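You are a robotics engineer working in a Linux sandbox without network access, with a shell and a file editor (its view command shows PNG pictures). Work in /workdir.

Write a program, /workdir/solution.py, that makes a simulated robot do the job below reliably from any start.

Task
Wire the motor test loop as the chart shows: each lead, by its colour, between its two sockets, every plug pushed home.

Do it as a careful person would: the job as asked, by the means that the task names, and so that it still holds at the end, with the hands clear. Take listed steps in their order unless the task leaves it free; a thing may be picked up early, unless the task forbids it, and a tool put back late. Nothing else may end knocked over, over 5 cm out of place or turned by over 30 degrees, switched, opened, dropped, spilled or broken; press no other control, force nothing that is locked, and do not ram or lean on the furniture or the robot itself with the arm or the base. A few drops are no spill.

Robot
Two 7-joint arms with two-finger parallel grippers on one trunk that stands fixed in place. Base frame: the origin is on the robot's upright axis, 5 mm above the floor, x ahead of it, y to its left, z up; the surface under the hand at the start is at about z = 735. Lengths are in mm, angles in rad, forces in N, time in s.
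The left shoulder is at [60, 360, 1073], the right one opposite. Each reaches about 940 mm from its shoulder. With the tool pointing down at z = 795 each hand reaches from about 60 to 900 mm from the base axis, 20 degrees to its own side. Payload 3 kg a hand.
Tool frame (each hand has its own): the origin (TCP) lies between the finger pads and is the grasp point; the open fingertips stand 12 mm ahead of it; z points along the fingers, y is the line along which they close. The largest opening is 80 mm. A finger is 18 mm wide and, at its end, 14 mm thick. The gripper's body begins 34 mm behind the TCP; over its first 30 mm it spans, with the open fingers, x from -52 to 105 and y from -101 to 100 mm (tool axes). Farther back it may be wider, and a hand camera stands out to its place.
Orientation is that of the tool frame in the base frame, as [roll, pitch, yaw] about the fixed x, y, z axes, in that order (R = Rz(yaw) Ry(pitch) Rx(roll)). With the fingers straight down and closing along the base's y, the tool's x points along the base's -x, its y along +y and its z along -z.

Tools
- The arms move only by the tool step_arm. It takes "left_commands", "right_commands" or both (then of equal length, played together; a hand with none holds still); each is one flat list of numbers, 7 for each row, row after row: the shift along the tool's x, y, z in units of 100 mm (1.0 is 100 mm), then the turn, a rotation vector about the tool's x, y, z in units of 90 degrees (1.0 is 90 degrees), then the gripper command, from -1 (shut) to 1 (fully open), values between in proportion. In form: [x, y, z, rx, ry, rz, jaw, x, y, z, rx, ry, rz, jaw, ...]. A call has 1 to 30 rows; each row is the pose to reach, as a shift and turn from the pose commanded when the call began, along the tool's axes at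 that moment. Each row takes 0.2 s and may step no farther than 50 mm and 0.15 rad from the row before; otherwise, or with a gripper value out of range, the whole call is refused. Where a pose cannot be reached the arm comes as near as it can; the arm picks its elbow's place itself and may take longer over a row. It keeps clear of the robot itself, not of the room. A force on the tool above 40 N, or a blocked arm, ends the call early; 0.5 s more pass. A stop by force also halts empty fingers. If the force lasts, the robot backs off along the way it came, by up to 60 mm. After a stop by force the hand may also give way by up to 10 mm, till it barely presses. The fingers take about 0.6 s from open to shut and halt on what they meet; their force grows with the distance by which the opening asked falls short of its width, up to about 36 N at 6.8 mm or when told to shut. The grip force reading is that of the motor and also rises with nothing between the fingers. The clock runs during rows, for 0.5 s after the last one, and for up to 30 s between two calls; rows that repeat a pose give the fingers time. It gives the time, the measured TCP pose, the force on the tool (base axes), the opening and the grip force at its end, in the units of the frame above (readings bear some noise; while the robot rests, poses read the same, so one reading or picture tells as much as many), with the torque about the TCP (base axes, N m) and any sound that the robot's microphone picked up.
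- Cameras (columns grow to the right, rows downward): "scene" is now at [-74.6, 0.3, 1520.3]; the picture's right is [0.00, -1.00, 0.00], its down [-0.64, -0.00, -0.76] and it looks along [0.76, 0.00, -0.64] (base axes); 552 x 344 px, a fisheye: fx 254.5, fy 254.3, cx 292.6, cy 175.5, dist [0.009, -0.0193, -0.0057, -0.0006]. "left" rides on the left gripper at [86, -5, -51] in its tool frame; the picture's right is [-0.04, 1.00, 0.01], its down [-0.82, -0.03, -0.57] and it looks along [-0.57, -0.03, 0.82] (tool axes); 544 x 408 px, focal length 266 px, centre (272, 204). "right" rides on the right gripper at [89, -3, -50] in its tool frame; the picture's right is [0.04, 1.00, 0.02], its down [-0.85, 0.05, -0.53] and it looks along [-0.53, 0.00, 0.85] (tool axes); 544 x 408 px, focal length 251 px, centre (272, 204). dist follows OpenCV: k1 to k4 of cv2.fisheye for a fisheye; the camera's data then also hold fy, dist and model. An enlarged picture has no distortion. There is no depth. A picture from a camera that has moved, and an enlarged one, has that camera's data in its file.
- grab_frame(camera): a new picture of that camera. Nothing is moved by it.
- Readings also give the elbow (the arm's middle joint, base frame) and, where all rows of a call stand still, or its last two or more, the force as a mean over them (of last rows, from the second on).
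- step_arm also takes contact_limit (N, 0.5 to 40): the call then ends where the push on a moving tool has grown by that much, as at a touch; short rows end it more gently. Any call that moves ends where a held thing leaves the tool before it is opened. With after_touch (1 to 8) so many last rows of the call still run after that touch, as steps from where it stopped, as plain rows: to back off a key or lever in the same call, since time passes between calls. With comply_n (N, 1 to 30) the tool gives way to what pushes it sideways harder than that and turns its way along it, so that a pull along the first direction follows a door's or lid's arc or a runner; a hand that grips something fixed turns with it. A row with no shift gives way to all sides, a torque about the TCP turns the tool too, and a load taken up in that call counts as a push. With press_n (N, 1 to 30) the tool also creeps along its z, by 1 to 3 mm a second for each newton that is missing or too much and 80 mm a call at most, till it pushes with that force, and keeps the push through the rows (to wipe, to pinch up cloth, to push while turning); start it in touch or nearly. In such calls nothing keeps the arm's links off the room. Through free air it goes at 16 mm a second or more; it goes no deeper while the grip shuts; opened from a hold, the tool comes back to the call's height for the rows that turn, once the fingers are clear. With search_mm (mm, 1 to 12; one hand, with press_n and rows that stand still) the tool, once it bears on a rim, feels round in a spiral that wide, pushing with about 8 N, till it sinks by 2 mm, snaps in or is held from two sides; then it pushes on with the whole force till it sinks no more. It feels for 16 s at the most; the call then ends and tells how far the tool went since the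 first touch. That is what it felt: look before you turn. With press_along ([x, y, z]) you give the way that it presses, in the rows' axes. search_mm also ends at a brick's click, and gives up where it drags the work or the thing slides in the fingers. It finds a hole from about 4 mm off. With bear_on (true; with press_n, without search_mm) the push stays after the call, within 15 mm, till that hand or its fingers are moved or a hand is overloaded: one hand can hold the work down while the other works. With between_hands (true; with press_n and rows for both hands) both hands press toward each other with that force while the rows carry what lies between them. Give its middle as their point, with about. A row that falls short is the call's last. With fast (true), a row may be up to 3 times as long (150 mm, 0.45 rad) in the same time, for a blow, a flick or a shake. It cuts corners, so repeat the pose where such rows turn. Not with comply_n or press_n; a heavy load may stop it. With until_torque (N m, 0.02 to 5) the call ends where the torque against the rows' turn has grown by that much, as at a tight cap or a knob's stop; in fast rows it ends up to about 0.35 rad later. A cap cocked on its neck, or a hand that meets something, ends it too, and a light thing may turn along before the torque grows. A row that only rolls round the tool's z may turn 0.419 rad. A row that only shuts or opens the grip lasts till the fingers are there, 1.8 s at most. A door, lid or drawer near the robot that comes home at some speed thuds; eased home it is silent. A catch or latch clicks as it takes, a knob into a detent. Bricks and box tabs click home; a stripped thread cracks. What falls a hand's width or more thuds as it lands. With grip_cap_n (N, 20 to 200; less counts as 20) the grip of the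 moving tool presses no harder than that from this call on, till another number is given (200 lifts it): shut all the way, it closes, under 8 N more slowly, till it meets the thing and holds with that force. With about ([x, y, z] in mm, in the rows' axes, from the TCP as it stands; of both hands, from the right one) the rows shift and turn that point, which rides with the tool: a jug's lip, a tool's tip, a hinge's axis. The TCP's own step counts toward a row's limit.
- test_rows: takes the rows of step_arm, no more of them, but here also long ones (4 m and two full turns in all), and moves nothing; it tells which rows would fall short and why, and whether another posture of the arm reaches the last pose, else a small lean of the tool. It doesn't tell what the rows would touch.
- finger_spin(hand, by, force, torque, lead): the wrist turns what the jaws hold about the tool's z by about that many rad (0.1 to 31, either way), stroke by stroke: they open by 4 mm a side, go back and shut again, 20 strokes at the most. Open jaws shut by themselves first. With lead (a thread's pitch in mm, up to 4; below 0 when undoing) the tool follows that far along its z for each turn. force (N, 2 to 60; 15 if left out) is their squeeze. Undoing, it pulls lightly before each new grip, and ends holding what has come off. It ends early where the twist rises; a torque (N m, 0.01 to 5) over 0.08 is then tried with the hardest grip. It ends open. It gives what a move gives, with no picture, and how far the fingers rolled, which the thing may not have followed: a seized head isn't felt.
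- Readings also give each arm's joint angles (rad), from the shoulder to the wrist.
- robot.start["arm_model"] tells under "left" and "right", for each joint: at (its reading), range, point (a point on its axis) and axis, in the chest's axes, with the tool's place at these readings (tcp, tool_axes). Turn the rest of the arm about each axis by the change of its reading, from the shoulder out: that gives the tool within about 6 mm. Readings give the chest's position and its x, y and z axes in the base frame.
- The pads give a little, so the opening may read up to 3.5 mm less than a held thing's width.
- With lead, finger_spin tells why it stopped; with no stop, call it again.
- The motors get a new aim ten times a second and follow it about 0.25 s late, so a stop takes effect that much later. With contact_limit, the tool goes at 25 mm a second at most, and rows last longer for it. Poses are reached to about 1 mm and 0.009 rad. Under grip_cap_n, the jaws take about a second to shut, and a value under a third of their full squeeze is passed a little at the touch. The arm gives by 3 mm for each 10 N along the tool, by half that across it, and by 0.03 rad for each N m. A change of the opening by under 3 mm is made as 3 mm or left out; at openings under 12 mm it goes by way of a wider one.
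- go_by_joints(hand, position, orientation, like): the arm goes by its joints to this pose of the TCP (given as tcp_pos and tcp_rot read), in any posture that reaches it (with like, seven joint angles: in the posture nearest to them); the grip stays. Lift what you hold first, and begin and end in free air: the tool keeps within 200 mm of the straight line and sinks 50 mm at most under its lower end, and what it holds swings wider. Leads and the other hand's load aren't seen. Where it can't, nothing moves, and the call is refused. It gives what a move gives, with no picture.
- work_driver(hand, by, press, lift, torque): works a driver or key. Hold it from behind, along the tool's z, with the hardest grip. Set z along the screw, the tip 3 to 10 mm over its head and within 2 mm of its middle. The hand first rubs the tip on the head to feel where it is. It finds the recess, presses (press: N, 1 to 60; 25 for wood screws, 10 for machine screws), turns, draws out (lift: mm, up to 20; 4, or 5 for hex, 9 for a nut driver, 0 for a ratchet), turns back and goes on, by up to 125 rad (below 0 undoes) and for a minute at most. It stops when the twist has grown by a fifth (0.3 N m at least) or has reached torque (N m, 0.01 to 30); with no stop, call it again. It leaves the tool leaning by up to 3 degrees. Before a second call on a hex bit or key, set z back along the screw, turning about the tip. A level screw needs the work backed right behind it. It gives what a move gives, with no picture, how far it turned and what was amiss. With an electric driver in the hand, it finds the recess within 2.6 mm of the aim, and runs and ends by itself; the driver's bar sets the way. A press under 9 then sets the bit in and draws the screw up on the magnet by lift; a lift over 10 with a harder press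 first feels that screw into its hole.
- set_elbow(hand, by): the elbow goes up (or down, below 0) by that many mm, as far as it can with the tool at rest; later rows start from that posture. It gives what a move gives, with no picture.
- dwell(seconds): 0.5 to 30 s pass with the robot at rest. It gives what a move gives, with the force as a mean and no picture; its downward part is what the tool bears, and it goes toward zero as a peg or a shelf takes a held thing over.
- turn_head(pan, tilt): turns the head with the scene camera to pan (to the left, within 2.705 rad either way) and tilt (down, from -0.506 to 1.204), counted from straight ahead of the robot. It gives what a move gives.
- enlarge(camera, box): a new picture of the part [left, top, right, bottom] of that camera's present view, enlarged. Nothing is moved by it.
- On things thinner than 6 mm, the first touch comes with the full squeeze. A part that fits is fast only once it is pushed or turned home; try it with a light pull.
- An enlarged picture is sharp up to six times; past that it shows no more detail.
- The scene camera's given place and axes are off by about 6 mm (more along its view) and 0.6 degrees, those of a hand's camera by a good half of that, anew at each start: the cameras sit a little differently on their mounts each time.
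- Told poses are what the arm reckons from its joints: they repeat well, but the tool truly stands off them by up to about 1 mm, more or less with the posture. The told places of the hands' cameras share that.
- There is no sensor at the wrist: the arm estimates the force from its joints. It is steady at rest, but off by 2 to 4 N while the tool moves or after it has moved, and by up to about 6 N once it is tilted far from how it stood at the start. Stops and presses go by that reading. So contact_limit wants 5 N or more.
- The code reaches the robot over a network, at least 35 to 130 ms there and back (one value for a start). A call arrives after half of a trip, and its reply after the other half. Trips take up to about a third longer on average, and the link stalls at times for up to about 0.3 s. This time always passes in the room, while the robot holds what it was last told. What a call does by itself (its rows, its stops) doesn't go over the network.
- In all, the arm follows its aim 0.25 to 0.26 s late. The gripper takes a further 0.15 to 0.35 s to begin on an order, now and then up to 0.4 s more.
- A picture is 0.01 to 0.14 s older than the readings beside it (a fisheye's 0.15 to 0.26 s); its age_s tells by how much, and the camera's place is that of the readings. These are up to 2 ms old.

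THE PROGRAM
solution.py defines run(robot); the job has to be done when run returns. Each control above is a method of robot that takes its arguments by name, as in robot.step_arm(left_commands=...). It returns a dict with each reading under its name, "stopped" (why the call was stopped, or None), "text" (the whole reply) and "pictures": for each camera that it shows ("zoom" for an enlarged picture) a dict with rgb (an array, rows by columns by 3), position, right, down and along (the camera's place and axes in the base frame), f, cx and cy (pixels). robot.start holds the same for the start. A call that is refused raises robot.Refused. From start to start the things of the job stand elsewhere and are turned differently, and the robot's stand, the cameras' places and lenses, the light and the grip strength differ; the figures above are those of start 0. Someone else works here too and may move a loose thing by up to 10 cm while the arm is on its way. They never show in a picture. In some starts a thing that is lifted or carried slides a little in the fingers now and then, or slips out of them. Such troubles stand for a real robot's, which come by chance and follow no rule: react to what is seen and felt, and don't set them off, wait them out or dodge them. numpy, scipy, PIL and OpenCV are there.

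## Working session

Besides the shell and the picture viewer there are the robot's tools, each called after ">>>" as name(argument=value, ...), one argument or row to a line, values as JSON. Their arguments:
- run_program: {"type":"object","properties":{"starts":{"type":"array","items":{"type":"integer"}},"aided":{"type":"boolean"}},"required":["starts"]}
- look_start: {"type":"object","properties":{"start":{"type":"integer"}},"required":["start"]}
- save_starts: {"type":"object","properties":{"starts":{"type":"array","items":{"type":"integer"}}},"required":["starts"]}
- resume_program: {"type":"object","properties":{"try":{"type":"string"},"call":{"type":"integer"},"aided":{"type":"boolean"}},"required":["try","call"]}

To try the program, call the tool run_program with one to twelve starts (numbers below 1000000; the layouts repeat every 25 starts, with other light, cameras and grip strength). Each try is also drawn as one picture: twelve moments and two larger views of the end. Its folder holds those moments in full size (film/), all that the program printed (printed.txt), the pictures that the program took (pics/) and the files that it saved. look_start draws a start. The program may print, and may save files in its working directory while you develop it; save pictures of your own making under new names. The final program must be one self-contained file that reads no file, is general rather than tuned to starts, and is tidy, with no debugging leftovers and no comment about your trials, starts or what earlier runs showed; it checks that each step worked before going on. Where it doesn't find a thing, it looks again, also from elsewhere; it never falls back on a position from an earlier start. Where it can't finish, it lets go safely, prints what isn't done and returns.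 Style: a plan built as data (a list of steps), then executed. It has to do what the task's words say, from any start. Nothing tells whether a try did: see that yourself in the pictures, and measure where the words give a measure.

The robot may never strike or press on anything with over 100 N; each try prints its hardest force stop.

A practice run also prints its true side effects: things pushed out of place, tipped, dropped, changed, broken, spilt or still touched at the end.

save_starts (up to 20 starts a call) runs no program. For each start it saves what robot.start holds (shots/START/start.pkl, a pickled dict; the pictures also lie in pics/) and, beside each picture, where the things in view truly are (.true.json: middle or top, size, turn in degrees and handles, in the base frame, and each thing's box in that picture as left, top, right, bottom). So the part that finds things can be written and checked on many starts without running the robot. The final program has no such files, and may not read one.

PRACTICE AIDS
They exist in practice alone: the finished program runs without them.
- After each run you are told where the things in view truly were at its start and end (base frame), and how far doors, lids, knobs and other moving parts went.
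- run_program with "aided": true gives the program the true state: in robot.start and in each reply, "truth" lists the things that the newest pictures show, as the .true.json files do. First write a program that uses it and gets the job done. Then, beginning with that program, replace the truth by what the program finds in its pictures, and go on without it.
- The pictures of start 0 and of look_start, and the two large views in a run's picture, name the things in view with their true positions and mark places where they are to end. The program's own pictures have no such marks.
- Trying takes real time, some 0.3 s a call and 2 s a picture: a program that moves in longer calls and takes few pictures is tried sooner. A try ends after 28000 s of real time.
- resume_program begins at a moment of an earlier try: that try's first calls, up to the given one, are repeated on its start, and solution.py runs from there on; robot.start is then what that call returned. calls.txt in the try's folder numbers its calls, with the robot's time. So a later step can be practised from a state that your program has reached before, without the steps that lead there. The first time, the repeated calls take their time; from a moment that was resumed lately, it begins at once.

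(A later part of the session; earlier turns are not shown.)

```bash
cd /workdir && cat src/f_job.py; cat dev/hooks.py
```

```text
# ---------------------------------------------------------------- the job

LOOK_OPENING = 60.0
REST_FORCE, TOUCH_FORCE, SNAG_FORCE, SEARCH_FORCE, ROCK_FORCE = 4, 6, 9, 9, 14
PUSH_FORCES = (26, 32)
SPRING_STROKE = 8.0  # a pin that is less than this short of home only needs pushing
LARGEST_GAP = 3.0  # that a picture may show between a box and a plug that has snapped in
MOST_TRANSFERS = 45


class Job:
    """The robot, what it has found out, and the steps that it can take."""

    def __init__(self, robot):
        self.robot = robot
        self.head = Head(robot)
        self.arms = [Arm(robot, "left"), Arm(robot, "right")]
        self.bench = None
        self.skyline = None
        self.sighting = None  # the picture in which the boxes were found, and the sockets' pixels
        self.leads = []
        self.sockets_for = {}  # arm -> the sockets' places as that arm reckons them
        self.transfers_left = MOST_TRANSFERS

    @property
    def inward(self):
        return along(self.bench.heading)

    @property
    def seated(self):
        return [socket for lead in self.leads for socket in lead.seated]

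    def park(self, but=None):
        table_z = self.bench.table_z if self.bench else ROUGH_TABLE_Z
        for arm in self.arms:
            if arm is not but:
                arm.park(table_z + CLEAR_HEIGHT)

    # Finding things

    def find_boxes(self):
        for pan, tilt in ((0.04, 0.68), (0.15, 0.62), (-0.1, 0.72), (0.45, 0.68), (-0.4, 0.68)):
            self.head.aim(pan, tilt)
            near = 800 * along(pan) + (ROUGH_TABLE_Z + SOCKET_HEIGHT) * UP
            view = self.head.look(near, 2.6)
            pixels = find_terminals(view, near, SOCKET_RADIUS, (112, 152), 0.365)
            if pixels is not None:
                self.bench = Bench(view.on_plane(pixels, near))
                self.sighting = view.picture, pixels
                return
        raise Setback("the row of boxes is not to be seen")

    def read_chart(self):
        for aside, zoom in ((0, 3.6), (100, 5), (-100, 5), (0, 5), (280, 3.6), (-280, 3.6)):
            near = self.bench.world([280, aside, 170])
            view = self.head.look(near, zoom)
            terminals = find_terminals(view, near, 7.0, (62, 104), 0.42)
            wiring = terminals is not None and read_wiring(view, terminals)
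            if wiring:
                self.leads = [Lead(colour, sockets) for colour, sockets in wiring.items()]
                return
        raise Setback("the chart cannot be read")

    def sweep_poses(self, arm, back, height):
        """Poses along the row, from the arm's own end, that show each box from both sides."""
        middles = self.bench.local(self.bench.sockets)[:, 1].reshape(BOXES, 2).mean(1)
        stops = np.r_[middles[0] + 45, (middles[1:] + middles[:-1]) / 2, middles[-1] - 45]
        for aside in stops[::arm.side]:
            position = self.bench.world([-back, aside, height])
            pose = Pose(position, arm.wrist_heading(self.bench.heading, position), np.radians(40))
            if arm.strain(position, pose.heading, pose.tilt) < 1:
                yield pose

    def sight_sockets(self, arm, back, height):
        """The sockets that one hand's camera can place from two sides, by their numbers."""
        sights = [[] for _ in self.bench.sockets]
        offset, shifts = np.zeros(3), []
        for pose in self.sweep_poses(arm, back, height):
            if not arm.try_move(pose, opening=40):
                break
            if len(shifts) < 2 and arm.calibrate_camera():
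                shifts.append(arm.camera_shift)
            view = arm.look()
            for number, guess in enumerate(self.bench.sockets):
                if view.shows(guess + offset, -25):
                    seen = find_socket(view, guess + offset, self.bench.heading, number % 2, 42)
                    if seen is not None:
                        sights[number].append((view.picture, view.project(seen)))
                        offset = (seen - guess) * 0.7
        self.park()
        if not shifts:
            raise Setback(f"the {arm.name} camera does not make out its fingers")
        arm.camera_shift = np.mean(shifts, axis=0)
        found = {}
        for number, pairs in enumerate(sights):
            views = [(View(picture, arm.camera_shift), pixel) for picture, pixel in pairs]
            if len(views) > 1:
                point, miss = meet([v.origin for v, _ in views], [v.origin + v.rays(pixel) for v, pixel in views])
                if miss < 2.5:
                    found[number] = point
        return found

    def measure_sockets(self):
        found = {arm: {} for arm in self.arms}
        for back, height in ((115, 75), (95, 90), (135, 100)):
            for arm in self.arms:
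                found[arm] = {**self.sight_sockets(arm, back, height), **found[arm]}
            places = [[own[n] for own in found.values() if n in own] for n in range(2 * BOXES)]
            if all(places):
                self.bench = Bench([np.mean(place, axis=0) for place in places])
                self.head.register(*self.sighting, self.bench.sockets)
                for arm, own in found.items():
                    self.sockets_for[arm] = [own.get(n, shared) for n, shared in enumerate(self.bench.sockets)]
                return
        raise Setback("not all sockets can be measured")

    def survey(self):
        """Map the table with the scene camera."""
        self.park()
        bench = self.bench
        views = [self.head.look(bench.world([-130, aside, 0]), 5.2) for aside in (60, -230, 360)]
        corners = bench.world(grid([-420, 75], [-460, 580], [0]))
        if bench.outline is None:
            bench.outline = TableMap(bench, views, corners, 1.0, 3.5).table_outline()
        table = TableMap(bench, views, corners, 1.0, 3.5, self.seated_hulls())
        self.skyline = Skyline(bench, table, self.seated)
        return table

    def feel_table(self):
        """Better the table's height: each hand touches the freest spot on its side."""
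        survey, bench, rises = self.survey(), self.bench, []
        free = survey.distances_to(survey.labels != TABLE)
        for arm in self.arms:
            spots = bench.world(grid(np.arange(-250, -80, 10), arm.side * np.arange(0, 330, 10), [FINGER_TIP]))
            spot = spots[survey.at(free, spots).argmax()]
            pose = Pose(spot, arm.wrist_heading(bench.heading + np.pi, spot), 0.0)
            rises.append(self.touch_down(arm, pose, 15, 8))
            self.park()
        if np.ptp(rises) > 3:
            rises = [min(rises)]
        bench.origin = bench.origin + np.mean(rises) * UP

    def seated_hulls(self):
        plug = grid([-BARREL - CONE, 0], [-7, 7], [-7, 7]) @ self.bench.axes
        return [self.bench.sockets[socket] + plug for socket in self.seated]

    def reach(self, arm, pose, opening):
        """Take an empty hand to a pose, over the top of everything unless the straight way is free."""
        over = max(self.bench.table_z + CLEAR_HEIGHT, pose.position[2])
        detour = [arm.aim.at_z(max(over, arm.aim.position[2])), pose.at_z(over)]
        arm.move(*([] if arm.passes(self.skyline, [arm.aim, pose], opening) else detour), pose, opening=opening)

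    def look_pose(self, grasp):
        """A pose above a grasp from which the hand's camera has it in the middle of the picture."""
        arm = grasp.arm
        sight = arm.camera_place + 165 * arm.camera_axes[:, 2]
        pose = replace(grasp.pose, position=grasp.point - grasp.pose.axes @ sight)
        while not arm.passes(self.skyline, [pose, grasp.pose.at_z(pose.position[2])], LOOK_OPENING):
            pose = pose.shifted(12 * UP)
        return pose

    def look_closely(self, grasp):
        arm = grasp.arm
        self.reach(arm, self.look_pose(grasp), LOOK_OPENING)
        hulls = [arm.to_base(finger) for finger in finger_hulls(arm.opening)] + self.seated_hulls()
        corners = grasp.point + grid([-110, 110], [-110, 110], [0])
        return TableMap(self.bench, [arm.look(grasp.point, 1.7)], corners, 0.5, grasp.point[2] - self.bench.table_z, hulls)

    # Handling a lead

    def seat_next_plug(self):
        """Bring one more plug home; leads that cannot be taken as they lie are laid out first."""
        while self.transfers_left > 0:
            self.transfers_left -= 1
            survey = self.survey()
            offers = [Planner(survey, self.skyline, self.arms, lead).offers() for lead in self.leads if lead.open_sockets]
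            transfer = self.first_in_reach(t for _, t in heapq.merge(*offers, key=lambda offer: offer[0]) if t)
            if transfer is None:
                raise Setback("no lead can be taken as it lies")
            lead, arm = transfer.planner.lead, transfer.grasp.arm
            arm.sounds.clear()
            lead.tries += 1
            try:
                transfer = self.confirm(transfer)
                self.carry_out(transfer)
            except Setback as setback:
                print(f"{lead.colour} lead: {setback}; trying again")
                lead.setbacks.append(transfer.grasp)
                self.give_up(transfer)
            if arm.last_heard("pop"):
                self.inspect()
            if transfer.socket in lead.seated:
                for lead in self.leads:
                    lead.tries = 0
                return
        raise Setback("the leads have been moved often enough")

    def first_in_reach(self, transfers):
        for transfer in itertools.islice(transfers, 25):
            grasp = transfer.grasp
            if grasp.arm.can_follow([self.look_pose(grasp), grasp.pose, *transfer.way]):
                return transfer
        return None

    def confirm(self, transfer):
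        """Look from the hand and fit the transfer to what lies there now."""
        if transfer.grasp.is_rake:
            return transfer
        for _ in range(3):
            planned = transfer.grasp
            transfer = self.first_in_reach(transfer.planner.revised(transfer, self.look_closely(planned)))
            if transfer is None:
                raise Setback("seen from close by, it cannot be taken there")
            if length(transfer.grasp.point - planned.point) < 36:
                return transfer
        raise Setback("it does not lie where it was seen")

    def carry_out(self, transfer):
        grasp, arm, way = transfer.grasp, transfer.grasp.arm, transfer.way
        rise = self.touch_down(arm, grasp.pose, grasp.opening, 3)
        if rise > (3.0 if grasp.on_barrel else 2.0):
            raise Setback("a finger came down on something")
        for lead in self.leads:
            lead.moved_last = lead is transfer.planner.lead
        if grasp.is_rake:
            self.rake(arm, way[0].shifted(rise * UP))
            return
        arm.set_opening(0)
        self.check_hold(grasp)
        front = arm.to_tool(grasp.point + min(rise, 1) * UP + grasp.to_front * along(grasp.pose.heading)) * [1, 0, 1]
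        if not arm.try_move(*way[:2], step=25, contact_limit=SNAG_FORCE):
            self.check_hold(grasp)
            arm.try_move(grasp.pose.at_z(min(way[0].position[2], arm.position[2])), step=14)
            self.lay_down(arm, grasp.pose)
            raise Setback("it is caught on something")
        self.check_hold(grasp)
        if transfer.socket is None:
            arm.move(*way[2:-1], step=14)
            self.lay_down(arm, way[-1])
        else:
            arm.move(*way[2:], step=14)
            self.check_hold(grasp)
            self.plug_in(arm, transfer.planner.lead, transfer.socket, front)

    def touch_down(self, arm, pose, opening, doubt):
        """Feel for the table with the fingers, slowly within doubt of pose; gives how much higher it is."""
        z = np.clip(arm.aim.position[2] - self.bench.table_z, CARRY_HEIGHT, CLEAR_HEIGHT) + self.bench.table_z
        self.reach(arm, pose.at_z(z), opening)
        arm.move(pose.shifted(22 * UP), step=30)
        arm.move(pose.shifted(14 * UP), step=3)
        arm.take_measured_as_aim()
        arm.try_move(pose.shifted(doubt * UP), step=2, contact_limit=TOUCH_FORCE)
        arm.try_move(pose.shifted(-(doubt + 1) * UP), step=0.8, contact_limit=TOUCH_FORCE)
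        return arm.position[2] - pose.position[2]

    @staticmethod
    def check_hold(grasp):
        least, most = (6.5, 11.5) if grasp.on_barrel else (0.6, 8.0)
        if not least < grasp.arm.opening < most:
            raise Setback(f"the fingers do not hold it (they are {grasp.arm.opening} mm apart)")

    def lay_down(self, arm, pose):
        arm.try_move(pose.shifted(20 * UP), step=14)
        arm.try_move(pose.shifted(2 * UP), step=2.5, contact_limit=SNAG_FORCE)
        self.release(arm)

    def rake(self, arm, end):
        arm.try_move(arm.aim.at_z(end.position[2] + 0.5), step=1)
        arm.try_move(end.shifted(0.5 * UP), step=5, contact_limit=SNAG_FORCE + 3)
        arm.move(arm.aim.shifted(5 * self.inward + UP), arm.aim.shifted(5 * self.inward + 30 * UP), step=6)

    def release(self, arm):
        """Open the hand wide before it leaves, as a cord may spring up between the fingers."""
        arm.set_opening(20)
        low, high = arm.aim.shifted(12 * UP), arm.aim.shifted(45 * UP)
        arm.try_move(low, step=5)
        arm.set_opening(next((width for width in (75, 55, 35) if arm.passes(self.skyline, [low, high], width)), 20))
        arm.try_move(high, step=7)

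    def give_up(self, transfer):
        """Put a lead that is still in the hand down on a free spot."""
        grasp, arm = transfer.grasp, transfer.grasp.arm
        if arm.is_shut and arm.opening > 0.6 and arm.position[2] > grasp.pose.position[2] + 8:
            laying = transfer.planner.laying(grasp, arm.aim)
            if laying and arm.can_follow(laying.way) and arm.try_move(*laying.way[:-1], contact_limit=SNAG_FORCE):
                self.lay_down(arm, laying.way[-1])
        self.let_go(arm)

    def let_go(self, arm):
        """Lower whatever a shut hand may still hold to the table, clear of the boxes, and open it."""
        if not arm.is_shut:
            return
        down = arm.aim.at_z(self.bench.table_z + finger_drop(arm.aim.tilt))
        if arm.position[2] > down.position[2] + 8:
            for _ in range(12):
                if self.bench.local(down.position)[0] < -110 and arm.passes(self.skyline, [down]):
                    break
                down = down.shifted(-15 * self.inward)
            arm.try_move(down.at_z(arm.aim.position[2]), down.shifted(14 * UP), contact_limit=SNAG_FORCE)
        self.release(arm)

    # Plugging in

    def plug_in(self, arm, lead, number, front):
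        """Push the plug in the hand home. front is its barrel's front as taken, in the tool's axes."""
        standoff, socket = arm.aim, self.sight_socket(arm, number)
        for lift in (0, 4.5, -4.5):
            view = arm.look(arm.to_base(front) - 10 * self.inward, 2.5)
            seen = fit_plug(view, lead.colour, arm.to_base(front), self.bench.heading, NOSE_OUTLINE, 12)
            if seen is None or not -5 < (seen - arm.to_base(front)) @ self.inward < 10:
                raise Setback("the plug does not sit well in the fingers")
            home = replace(standoff, position=socket + lift * UP - standoff.axes @ (arm.to_tool(seen) * [1, 0, 1]))
            if self.insert(arm, home):
                in_line = length(np.cross(home.position - arm.position, self.inward)) < 3
                snapped = self.push(arm)
                if snapped or in_line:
                    self.leave_plug(arm)
                    if not self.check_seat(arm, lead, number, snapped):
                        raise Setback("the plug is not home in its socket")
                    return
            arm.move(arm.aim.shifted(-30 * self.inward), step=4)
            arm.move(standoff, step=15)
        raise Setback("the plug does not go in")

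    def sight_socket(self, arm, number):
        """A socket's place, bettered by a look from where the hand is."""
        socket = self.sockets_for[arm][number]
        view = arm.look(socket, 2.5)
        seen = find_socket(view, socket, self.bench.heading, number % 2, 6)
        if seen is None:
            return socket
        ray = view.rays(view.project(seen))
        return view.origin + ray * ((socket - view.origin) @ ray)

    def insert(self, arm, home):
        """Feel the pin into its hole, and rock it if it binds; tells whether it only needs pushing now."""
        def short():
            return (home.position - arm.position) @ self.inward

        arm.move(home.shifted(-(PIN + 22) * self.inward), step=15)
        for gap in (12, 4):
            arm.move(home.shifted(-(PIN + gap) * self.inward), step=2.5)
            arm.take_measured_as_aim()
        arm.try_move(home, step=1.5, contact_limit=TOUCH_FORCE)
        if short() > SPRING_STROKE:
            arm.press(self.inward, SEARCH_FORCE, rows=3, search_mm=5)
        for lift in (-4, -4, 12, 4):
            if SPRING_STROKE < short() < PIN - 2.5:
                arm.press(self.inward, ROCK_FORCE, rows=8, lift=lift)
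        return short() < SPRING_STROKE

    def push(self, arm):
        """Push the held plug, then ease off lest the hand jump as it opens; tells whether it snapped in."""
        for force in PUSH_FORCES:
            arm.press(self.inward, force)
            if arm.last_heard("snap", "pop") == "snap":
                break
        arm.press(self.inward, REST_FORCE, rows=8)
        return arm.last_heard("snap", "pop") == "snap"

    def leave_plug(self, arm):
        arm.set_opening(19)
        arm.move(arm.aim.shifted(22 * UP - 6 * self.inward), step=8)

    def seat_pose(self, arm, number, back, height, tilt):
        """A pose facing a socket, back from it and above it."""
        position = self.sockets_for[arm][number] - back * self.inward + height * UP
        return Pose(position, arm.wrist_heading(self.bench.heading, position), tilt)

    def seat_gap(self, arm, colour, number):
        """How far a plug of this colour is seen to stand out of a socket; infinite if none is in it."""
        socket = self.sockets_for[arm][number]
        for back in (60, 85):
            self.reach(arm, self.seat_pose(arm, number, back, 55, np.radians(40)), 40)
            view = arm.look(socket - 20 * self.inward, 3)
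            front = fit_plug(view, colour, socket - 5 * self.inward, self.bench.heading, TAIL_OUTLINE, 9)
            if front is not None:
                return (socket - front) @ self.inward
        return np.inf

    def check_seat(self, arm, lead, number, snapped):
        """Note whether a socket has the lead's plug home, after pushing it again if need be."""
        before = lead.seated.pop(number, None)
        allowed = before.gap + 1 if before else LARGEST_GAP
        for pushes_left in (2, 1, 0):
            gap = self.seat_gap(arm, lead.colour, number)
            if snapped and gap < allowed:
                lead.seated[number] = Seat(arm, gap)
            if number in lead.seated or np.isinf(gap) or not pushes_left:
                break
            snapped, allowed = self.push_again(arm, number, gap) or snapped, LARGEST_GAP
        return number in lead.seated

    def push_again(self, arm, number, gap):
        """Take a new hold of a plug that stands out, and push; tells whether it snapped in."""
        tilt = PLUG_TILTS[0]
        pose = self.seat_pose(arm, number, gap + GRIP_BEHIND + 5, finger_drop(tilt) - PLUG_RADIUS - 3, tilt)
        arm.move(pose.shifted(25 * UP), opening=20)
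        arm.try_move(pose, step=3, contact_limit=TOUCH_FORCE)
        arm.set_opening(0)
        snapped = self.push(arm)
        self.leave_plug(arm)
        return snapped

    def inspect(self):
        """Look again at every plug that should be home."""
        for arm, number, lead in itertools.product(self.arms, range(2 * BOXES), self.leads):
            if number in lead.seated and lead.seated[number].arm is arm:
                self.park(but=arm)
                if not self.check_seat(arm, lead, number, snapped=True):
                    print(f"{lead.colour} lead: a plug has come out again")


@dataclass(frozen=True)
class Step:
    title: str
    action: object


PREPARATION = [
    Step("clear the view", Job.park),
    Step("find the boxes", Job.find_boxes),
    Step("read the chart", Job.read_chart),
    Step("measure the sockets", Job.measure_sockets),
    Step("feel for the table", Job.feel_table),
]
CLOSING = [Step("take the hands away", Job.park)]
WIRING_ROUNDS = 5


def wiring_plan(job):
    """One step for each socket that still lacks its plug, and a check of them all."""
    steps = [Step("plug in an end", Job.seat_next_plug) for lead in job.leads for _ in lead.open_sockets]
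    return steps + [Step("check the plugs", Job.inspect)] if steps else []


def execute(job, plan):
    """Take the steps in their order, up to the first that fails; tells whether all worked."""
    for step in plan:
        try:
            step.action(job)
        except (Setback, job.robot.Refused) as trouble:
            print(f"Could not {step.title}: {trouble}")
            for arm in job.arms:
                job.let_go(arm)
            return False
    return True


def run(robot):
    job = Job(robot)
    if execute(job, PREPARATION):
        for _ in range(WIRING_ROUNDS):
            execute(job, wiring_plan(job))
    execute(job, CLOSING)
    done = [lead.colour for lead in job.leads if not lead.open_sockets]
    left_over = [colour for colour in COLOURS if colour not in done]
    print(f"Not done: the {', '.join(left_over)} lead(s)." if left_over else "All leads are connected.")


# ---- development hooks
import pickle, time, traceback
_log={};_out=open('trace.txt','w');_T0=time.time();_S={'n':0,'truth':None,'clock':0,'ctx':'','pic':0}
_print=print
np.set_printoptions(precision=1,suppress=True,linewidth=200)
def note(*a): _print('%3d %4.0f'%(_S['n'],_S['clock']),*a,file=_out,flush=True)
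def print(*a): note('PRINT',*a); _print(*a)
class _R:
    def __init__(s,r): s.r=r; s.start=r.start; s.Refused=r.Refused
    def __getattr__(s,name):
        def f(**kw):
            _S['n']+=1
            try: r=getattr(s.r,name)(**kw)
            except s.Refused as e: note('REFUSED',name,e); raise
            _S['truth']=r.get('truth'); _S['clock']=r.get('clock',_S['clock'])
            if name=='test_rows' and 'short' in r['text']: note('  test',r['text'][:130])
            if name=='step_arm':
                h='left' if 'left_commands' in kw else 'right'
                ex={k:v for k,v in r.items() if not k.startswith(('left_','right_','chest','head ','truth','pictures','text','clock','stopped','stops so','left joints','right joints'))}
                st=r['stopped'] or ''
                if 'search_mm' in kw or (ex=={'heard':'snap'} and _S.get('home') is not None): pass
                elif ex or (st and ('as was asked' not in st or kw.get('contact_limit',0)>6)): note('  reply',st[15:110],ex,r[h+'_wrist_force'],r[h+'_opening'])
            for c,p in r['pictures'].items():
                _S['pic']+=1; j=_S.get('job'); cam=kw.get('camera')
                arm=[a for a in j.arms if a.name==cam] if j else []
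                _log[_S['pic']]=dict({k:v for k,v in p.items() if k!='rgb'},file='%03d_%s.png'%(_S['pic'],c),cam=cam,ctx=_S['ctx'],truth=r.get('truth'),call=_S['n'],
                    **(dict(pose=(arm[0].position,arm[0].axes),opening=arm[0].opening,shift=arm[0].camera_shift) if arm else {}))
            return r
        return f
_NAMES={v:k for k,v in vars(Job).items() if callable(v)}
def _safe(f,*a):
    try: f(*a)
    except Exception: note('HOOK',traceback.format_exc())
def _wrap(cls,name,pre=None,post=None):
    if not hasattr(cls,name): return
    o=getattr(cls,name)
    def f(s,*a,**k):
        c=_S['ctx'];_S['ctx']=name if cls is Job else c
        if pre: _safe(pre,s,*a)
        try: r=o(s,*a,**k)
        finally: _S['ctx']=c
        if post: _safe(post,s,r,*a)
        return r
    setattr(cls,name,f)
def _tp(j,colour): return [j.bench.local(o['centre']).round().astype(int).tolist()+[o['tilt']] for o in _S['truth'] or [] if o['name']==colour+' plug']
def _tr(j,t):
    if t is None: return 'none'
    g=t.grasp;b=j.bench;D=lambda a:int(round(np.degrees(a)));e=t.way[-1];X=lambda p:b.local(p)[:2].round().astype(int).tolist()
    if t.socket is not None:
        what='socket %d'%t.socket
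        if len(t.way)>3: what+=' top %s land %s %d'%(X(t.way[2].position),X(t.way[3].position-OVERHANG*b.axes[0]),D(wrap(heading_of(t.way[-3].position-t.way[-2].position)-b.heading)))
    elif g.is_rake: what='rake to %s'%X(e.position)
    else: what='lay %s %d'%(X(e.position+(g.to_front-11)*along(e.heading-g.flip)),D(wrap(e.heading-g.flip-b.heading)))
    return '%s %s at %s lead %d hand %d tilt %d op %d front %.0f cost %.1f/%.1f -> %s'%(t.planner.lead.colour,g.arm.name[0].upper(),X(g.point),D(wrap(g.lead_heading-b.heading)),D(g.pose.heading-b.heading),D(g.pose.tilt),g.opening,g.to_front,g.cost,t.cost,what)
_PAL=np.array([(0,0,255),(0,230,255),(0,200,0),(255,80,0),(0,0,0),(170,170,170),(255,255,255),(90,60,90)],np.uint8)
def _map(j,m,*a):
    im=_PAL[m.labels]; im[m.bulky]=(200,200,120); cv2.imwrite('map%03d.png'%_S['pic'],im[::-1,::-1]); _log['seated',_S['pic']]=list(j.seated); _log['leads',_S['pic']]=[(l.colour,l.sockets,list(l.seated),l.moved_last) for l in j.leads]
def _ms(j,r):
    note('sockets',j.bench.origin,round(np.degrees(j.bench.heading),1),'head',j.head.shift,np.degrees(j.head.turn),[a.camera_shift for a in j.arms],'true table',[o['foot_top_z'][0] for o in _S['truth'] or [] if 'plug' in o['name']][:2])
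_wrap(Job,'__init__',None,lambda j,r,*a:_S.update(job=j))
_wrap(Job,'measure_sockets',None,_ms)
_wrap(Job,'read_chart',None,lambda j,r:note([(l.colour,l.sockets) for l in j.leads]))
_wrap(Job,'survey',None,_map);_wrap(Job,'look_closely',None,_map)
def _pl(j,t):
    p=t.planner; note('== p%d'%_S['pic'],_tr(j,t)); note('   saw',[(p.bench.local(q.behind(11))[:2].round().astype(int).tolist(),int(np.degrees(wrap(q.heading-p.bench.heading))),round(float(q.score),2)) for q in p.plugs],_tp(j,p.lead.colour))
_wrap(Job,'confirm',_pl,lambda j,r,t:note('   do p%d'%_S['pic'],_tr(j,r)))
_wrap(Job,'touch_down',None,lambda j,r,arm,p,o,d:(_S.update(rise=r),(d>3 or o==0 or r>1.5) and note('   touch %.1f op %.1f'%(r,arm.opening))))
_wrap(Arm,'set_opening',None,lambda a,r,o:o==0 and note('   took rise %.1f op %.1f grip %.0f'%(_S['rise'],a.opening,a.reply[a.name+'_grip_force'])))
_wrap(Arm,'send',None,lambda a,r,*k:_S.get('home') is not None and _S['path'].append((_S['job'].bench.axes@(a.position-_S['home'])).round(1).tolist()))
_fp=fit_plug
def fit_plug(v,c,f,h,o,r):
    g=_fp(v,c,f,h,o,r); _S['fit']=None if g is None else round(float((g-f)@along(h))-5*(o is TAIL_OUTLINE),1); return g
_wrap(Job,'plug_in')
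_wrap(Job,'insert',lambda j,arm,home:_S.update(home=home.position,path=[]),lambda j,r,arm,home:(note('   insert p%d'%_S['pic'],r,'nose',_S['fit'],_S['path'][3:]),_S.update(home=None)))
_wrap(Job,'check_seat',None,lambda j,r,arm,l,n,*a:note('   seat p%d'%_S['pic'],n,r,_S['fit'],_tp(j,l.colour)))
_wrap(Job,'push',lambda j,arm:_S.update(home=arm.position,path=[]),lambda j,r,arm:(note('   push',r,_S['path']),_S.update(home=None)))
_wrap(Job,'push_again',lambda j,arm,n,g:note('   PUSH HOME',n,g))
_wrap(Job,'inspect',lambda j:note('   INSPECT'))
PREPARATION=[replace(p,action=getattr(Job,_NAMES[p.action])) for p in PREPARATION]
_run=run
def run(robot):
    try: _run(_R(robot))
    except Exception as e: note(traceback.format_exc()); _print('CRASH',repr(e))
    finally:
        j=_S.get('job'); note('real time %.0f'%(time.time()-_T0))
        if j and j.bench: _log['job']=dict(sockets=j.bench.sockets,origin=j.bench.origin,outline=j.bench.outline,head=(j.head.shift,j.head.turn))
        pickle.dump(_log,open('log.pkl','wb'))
```

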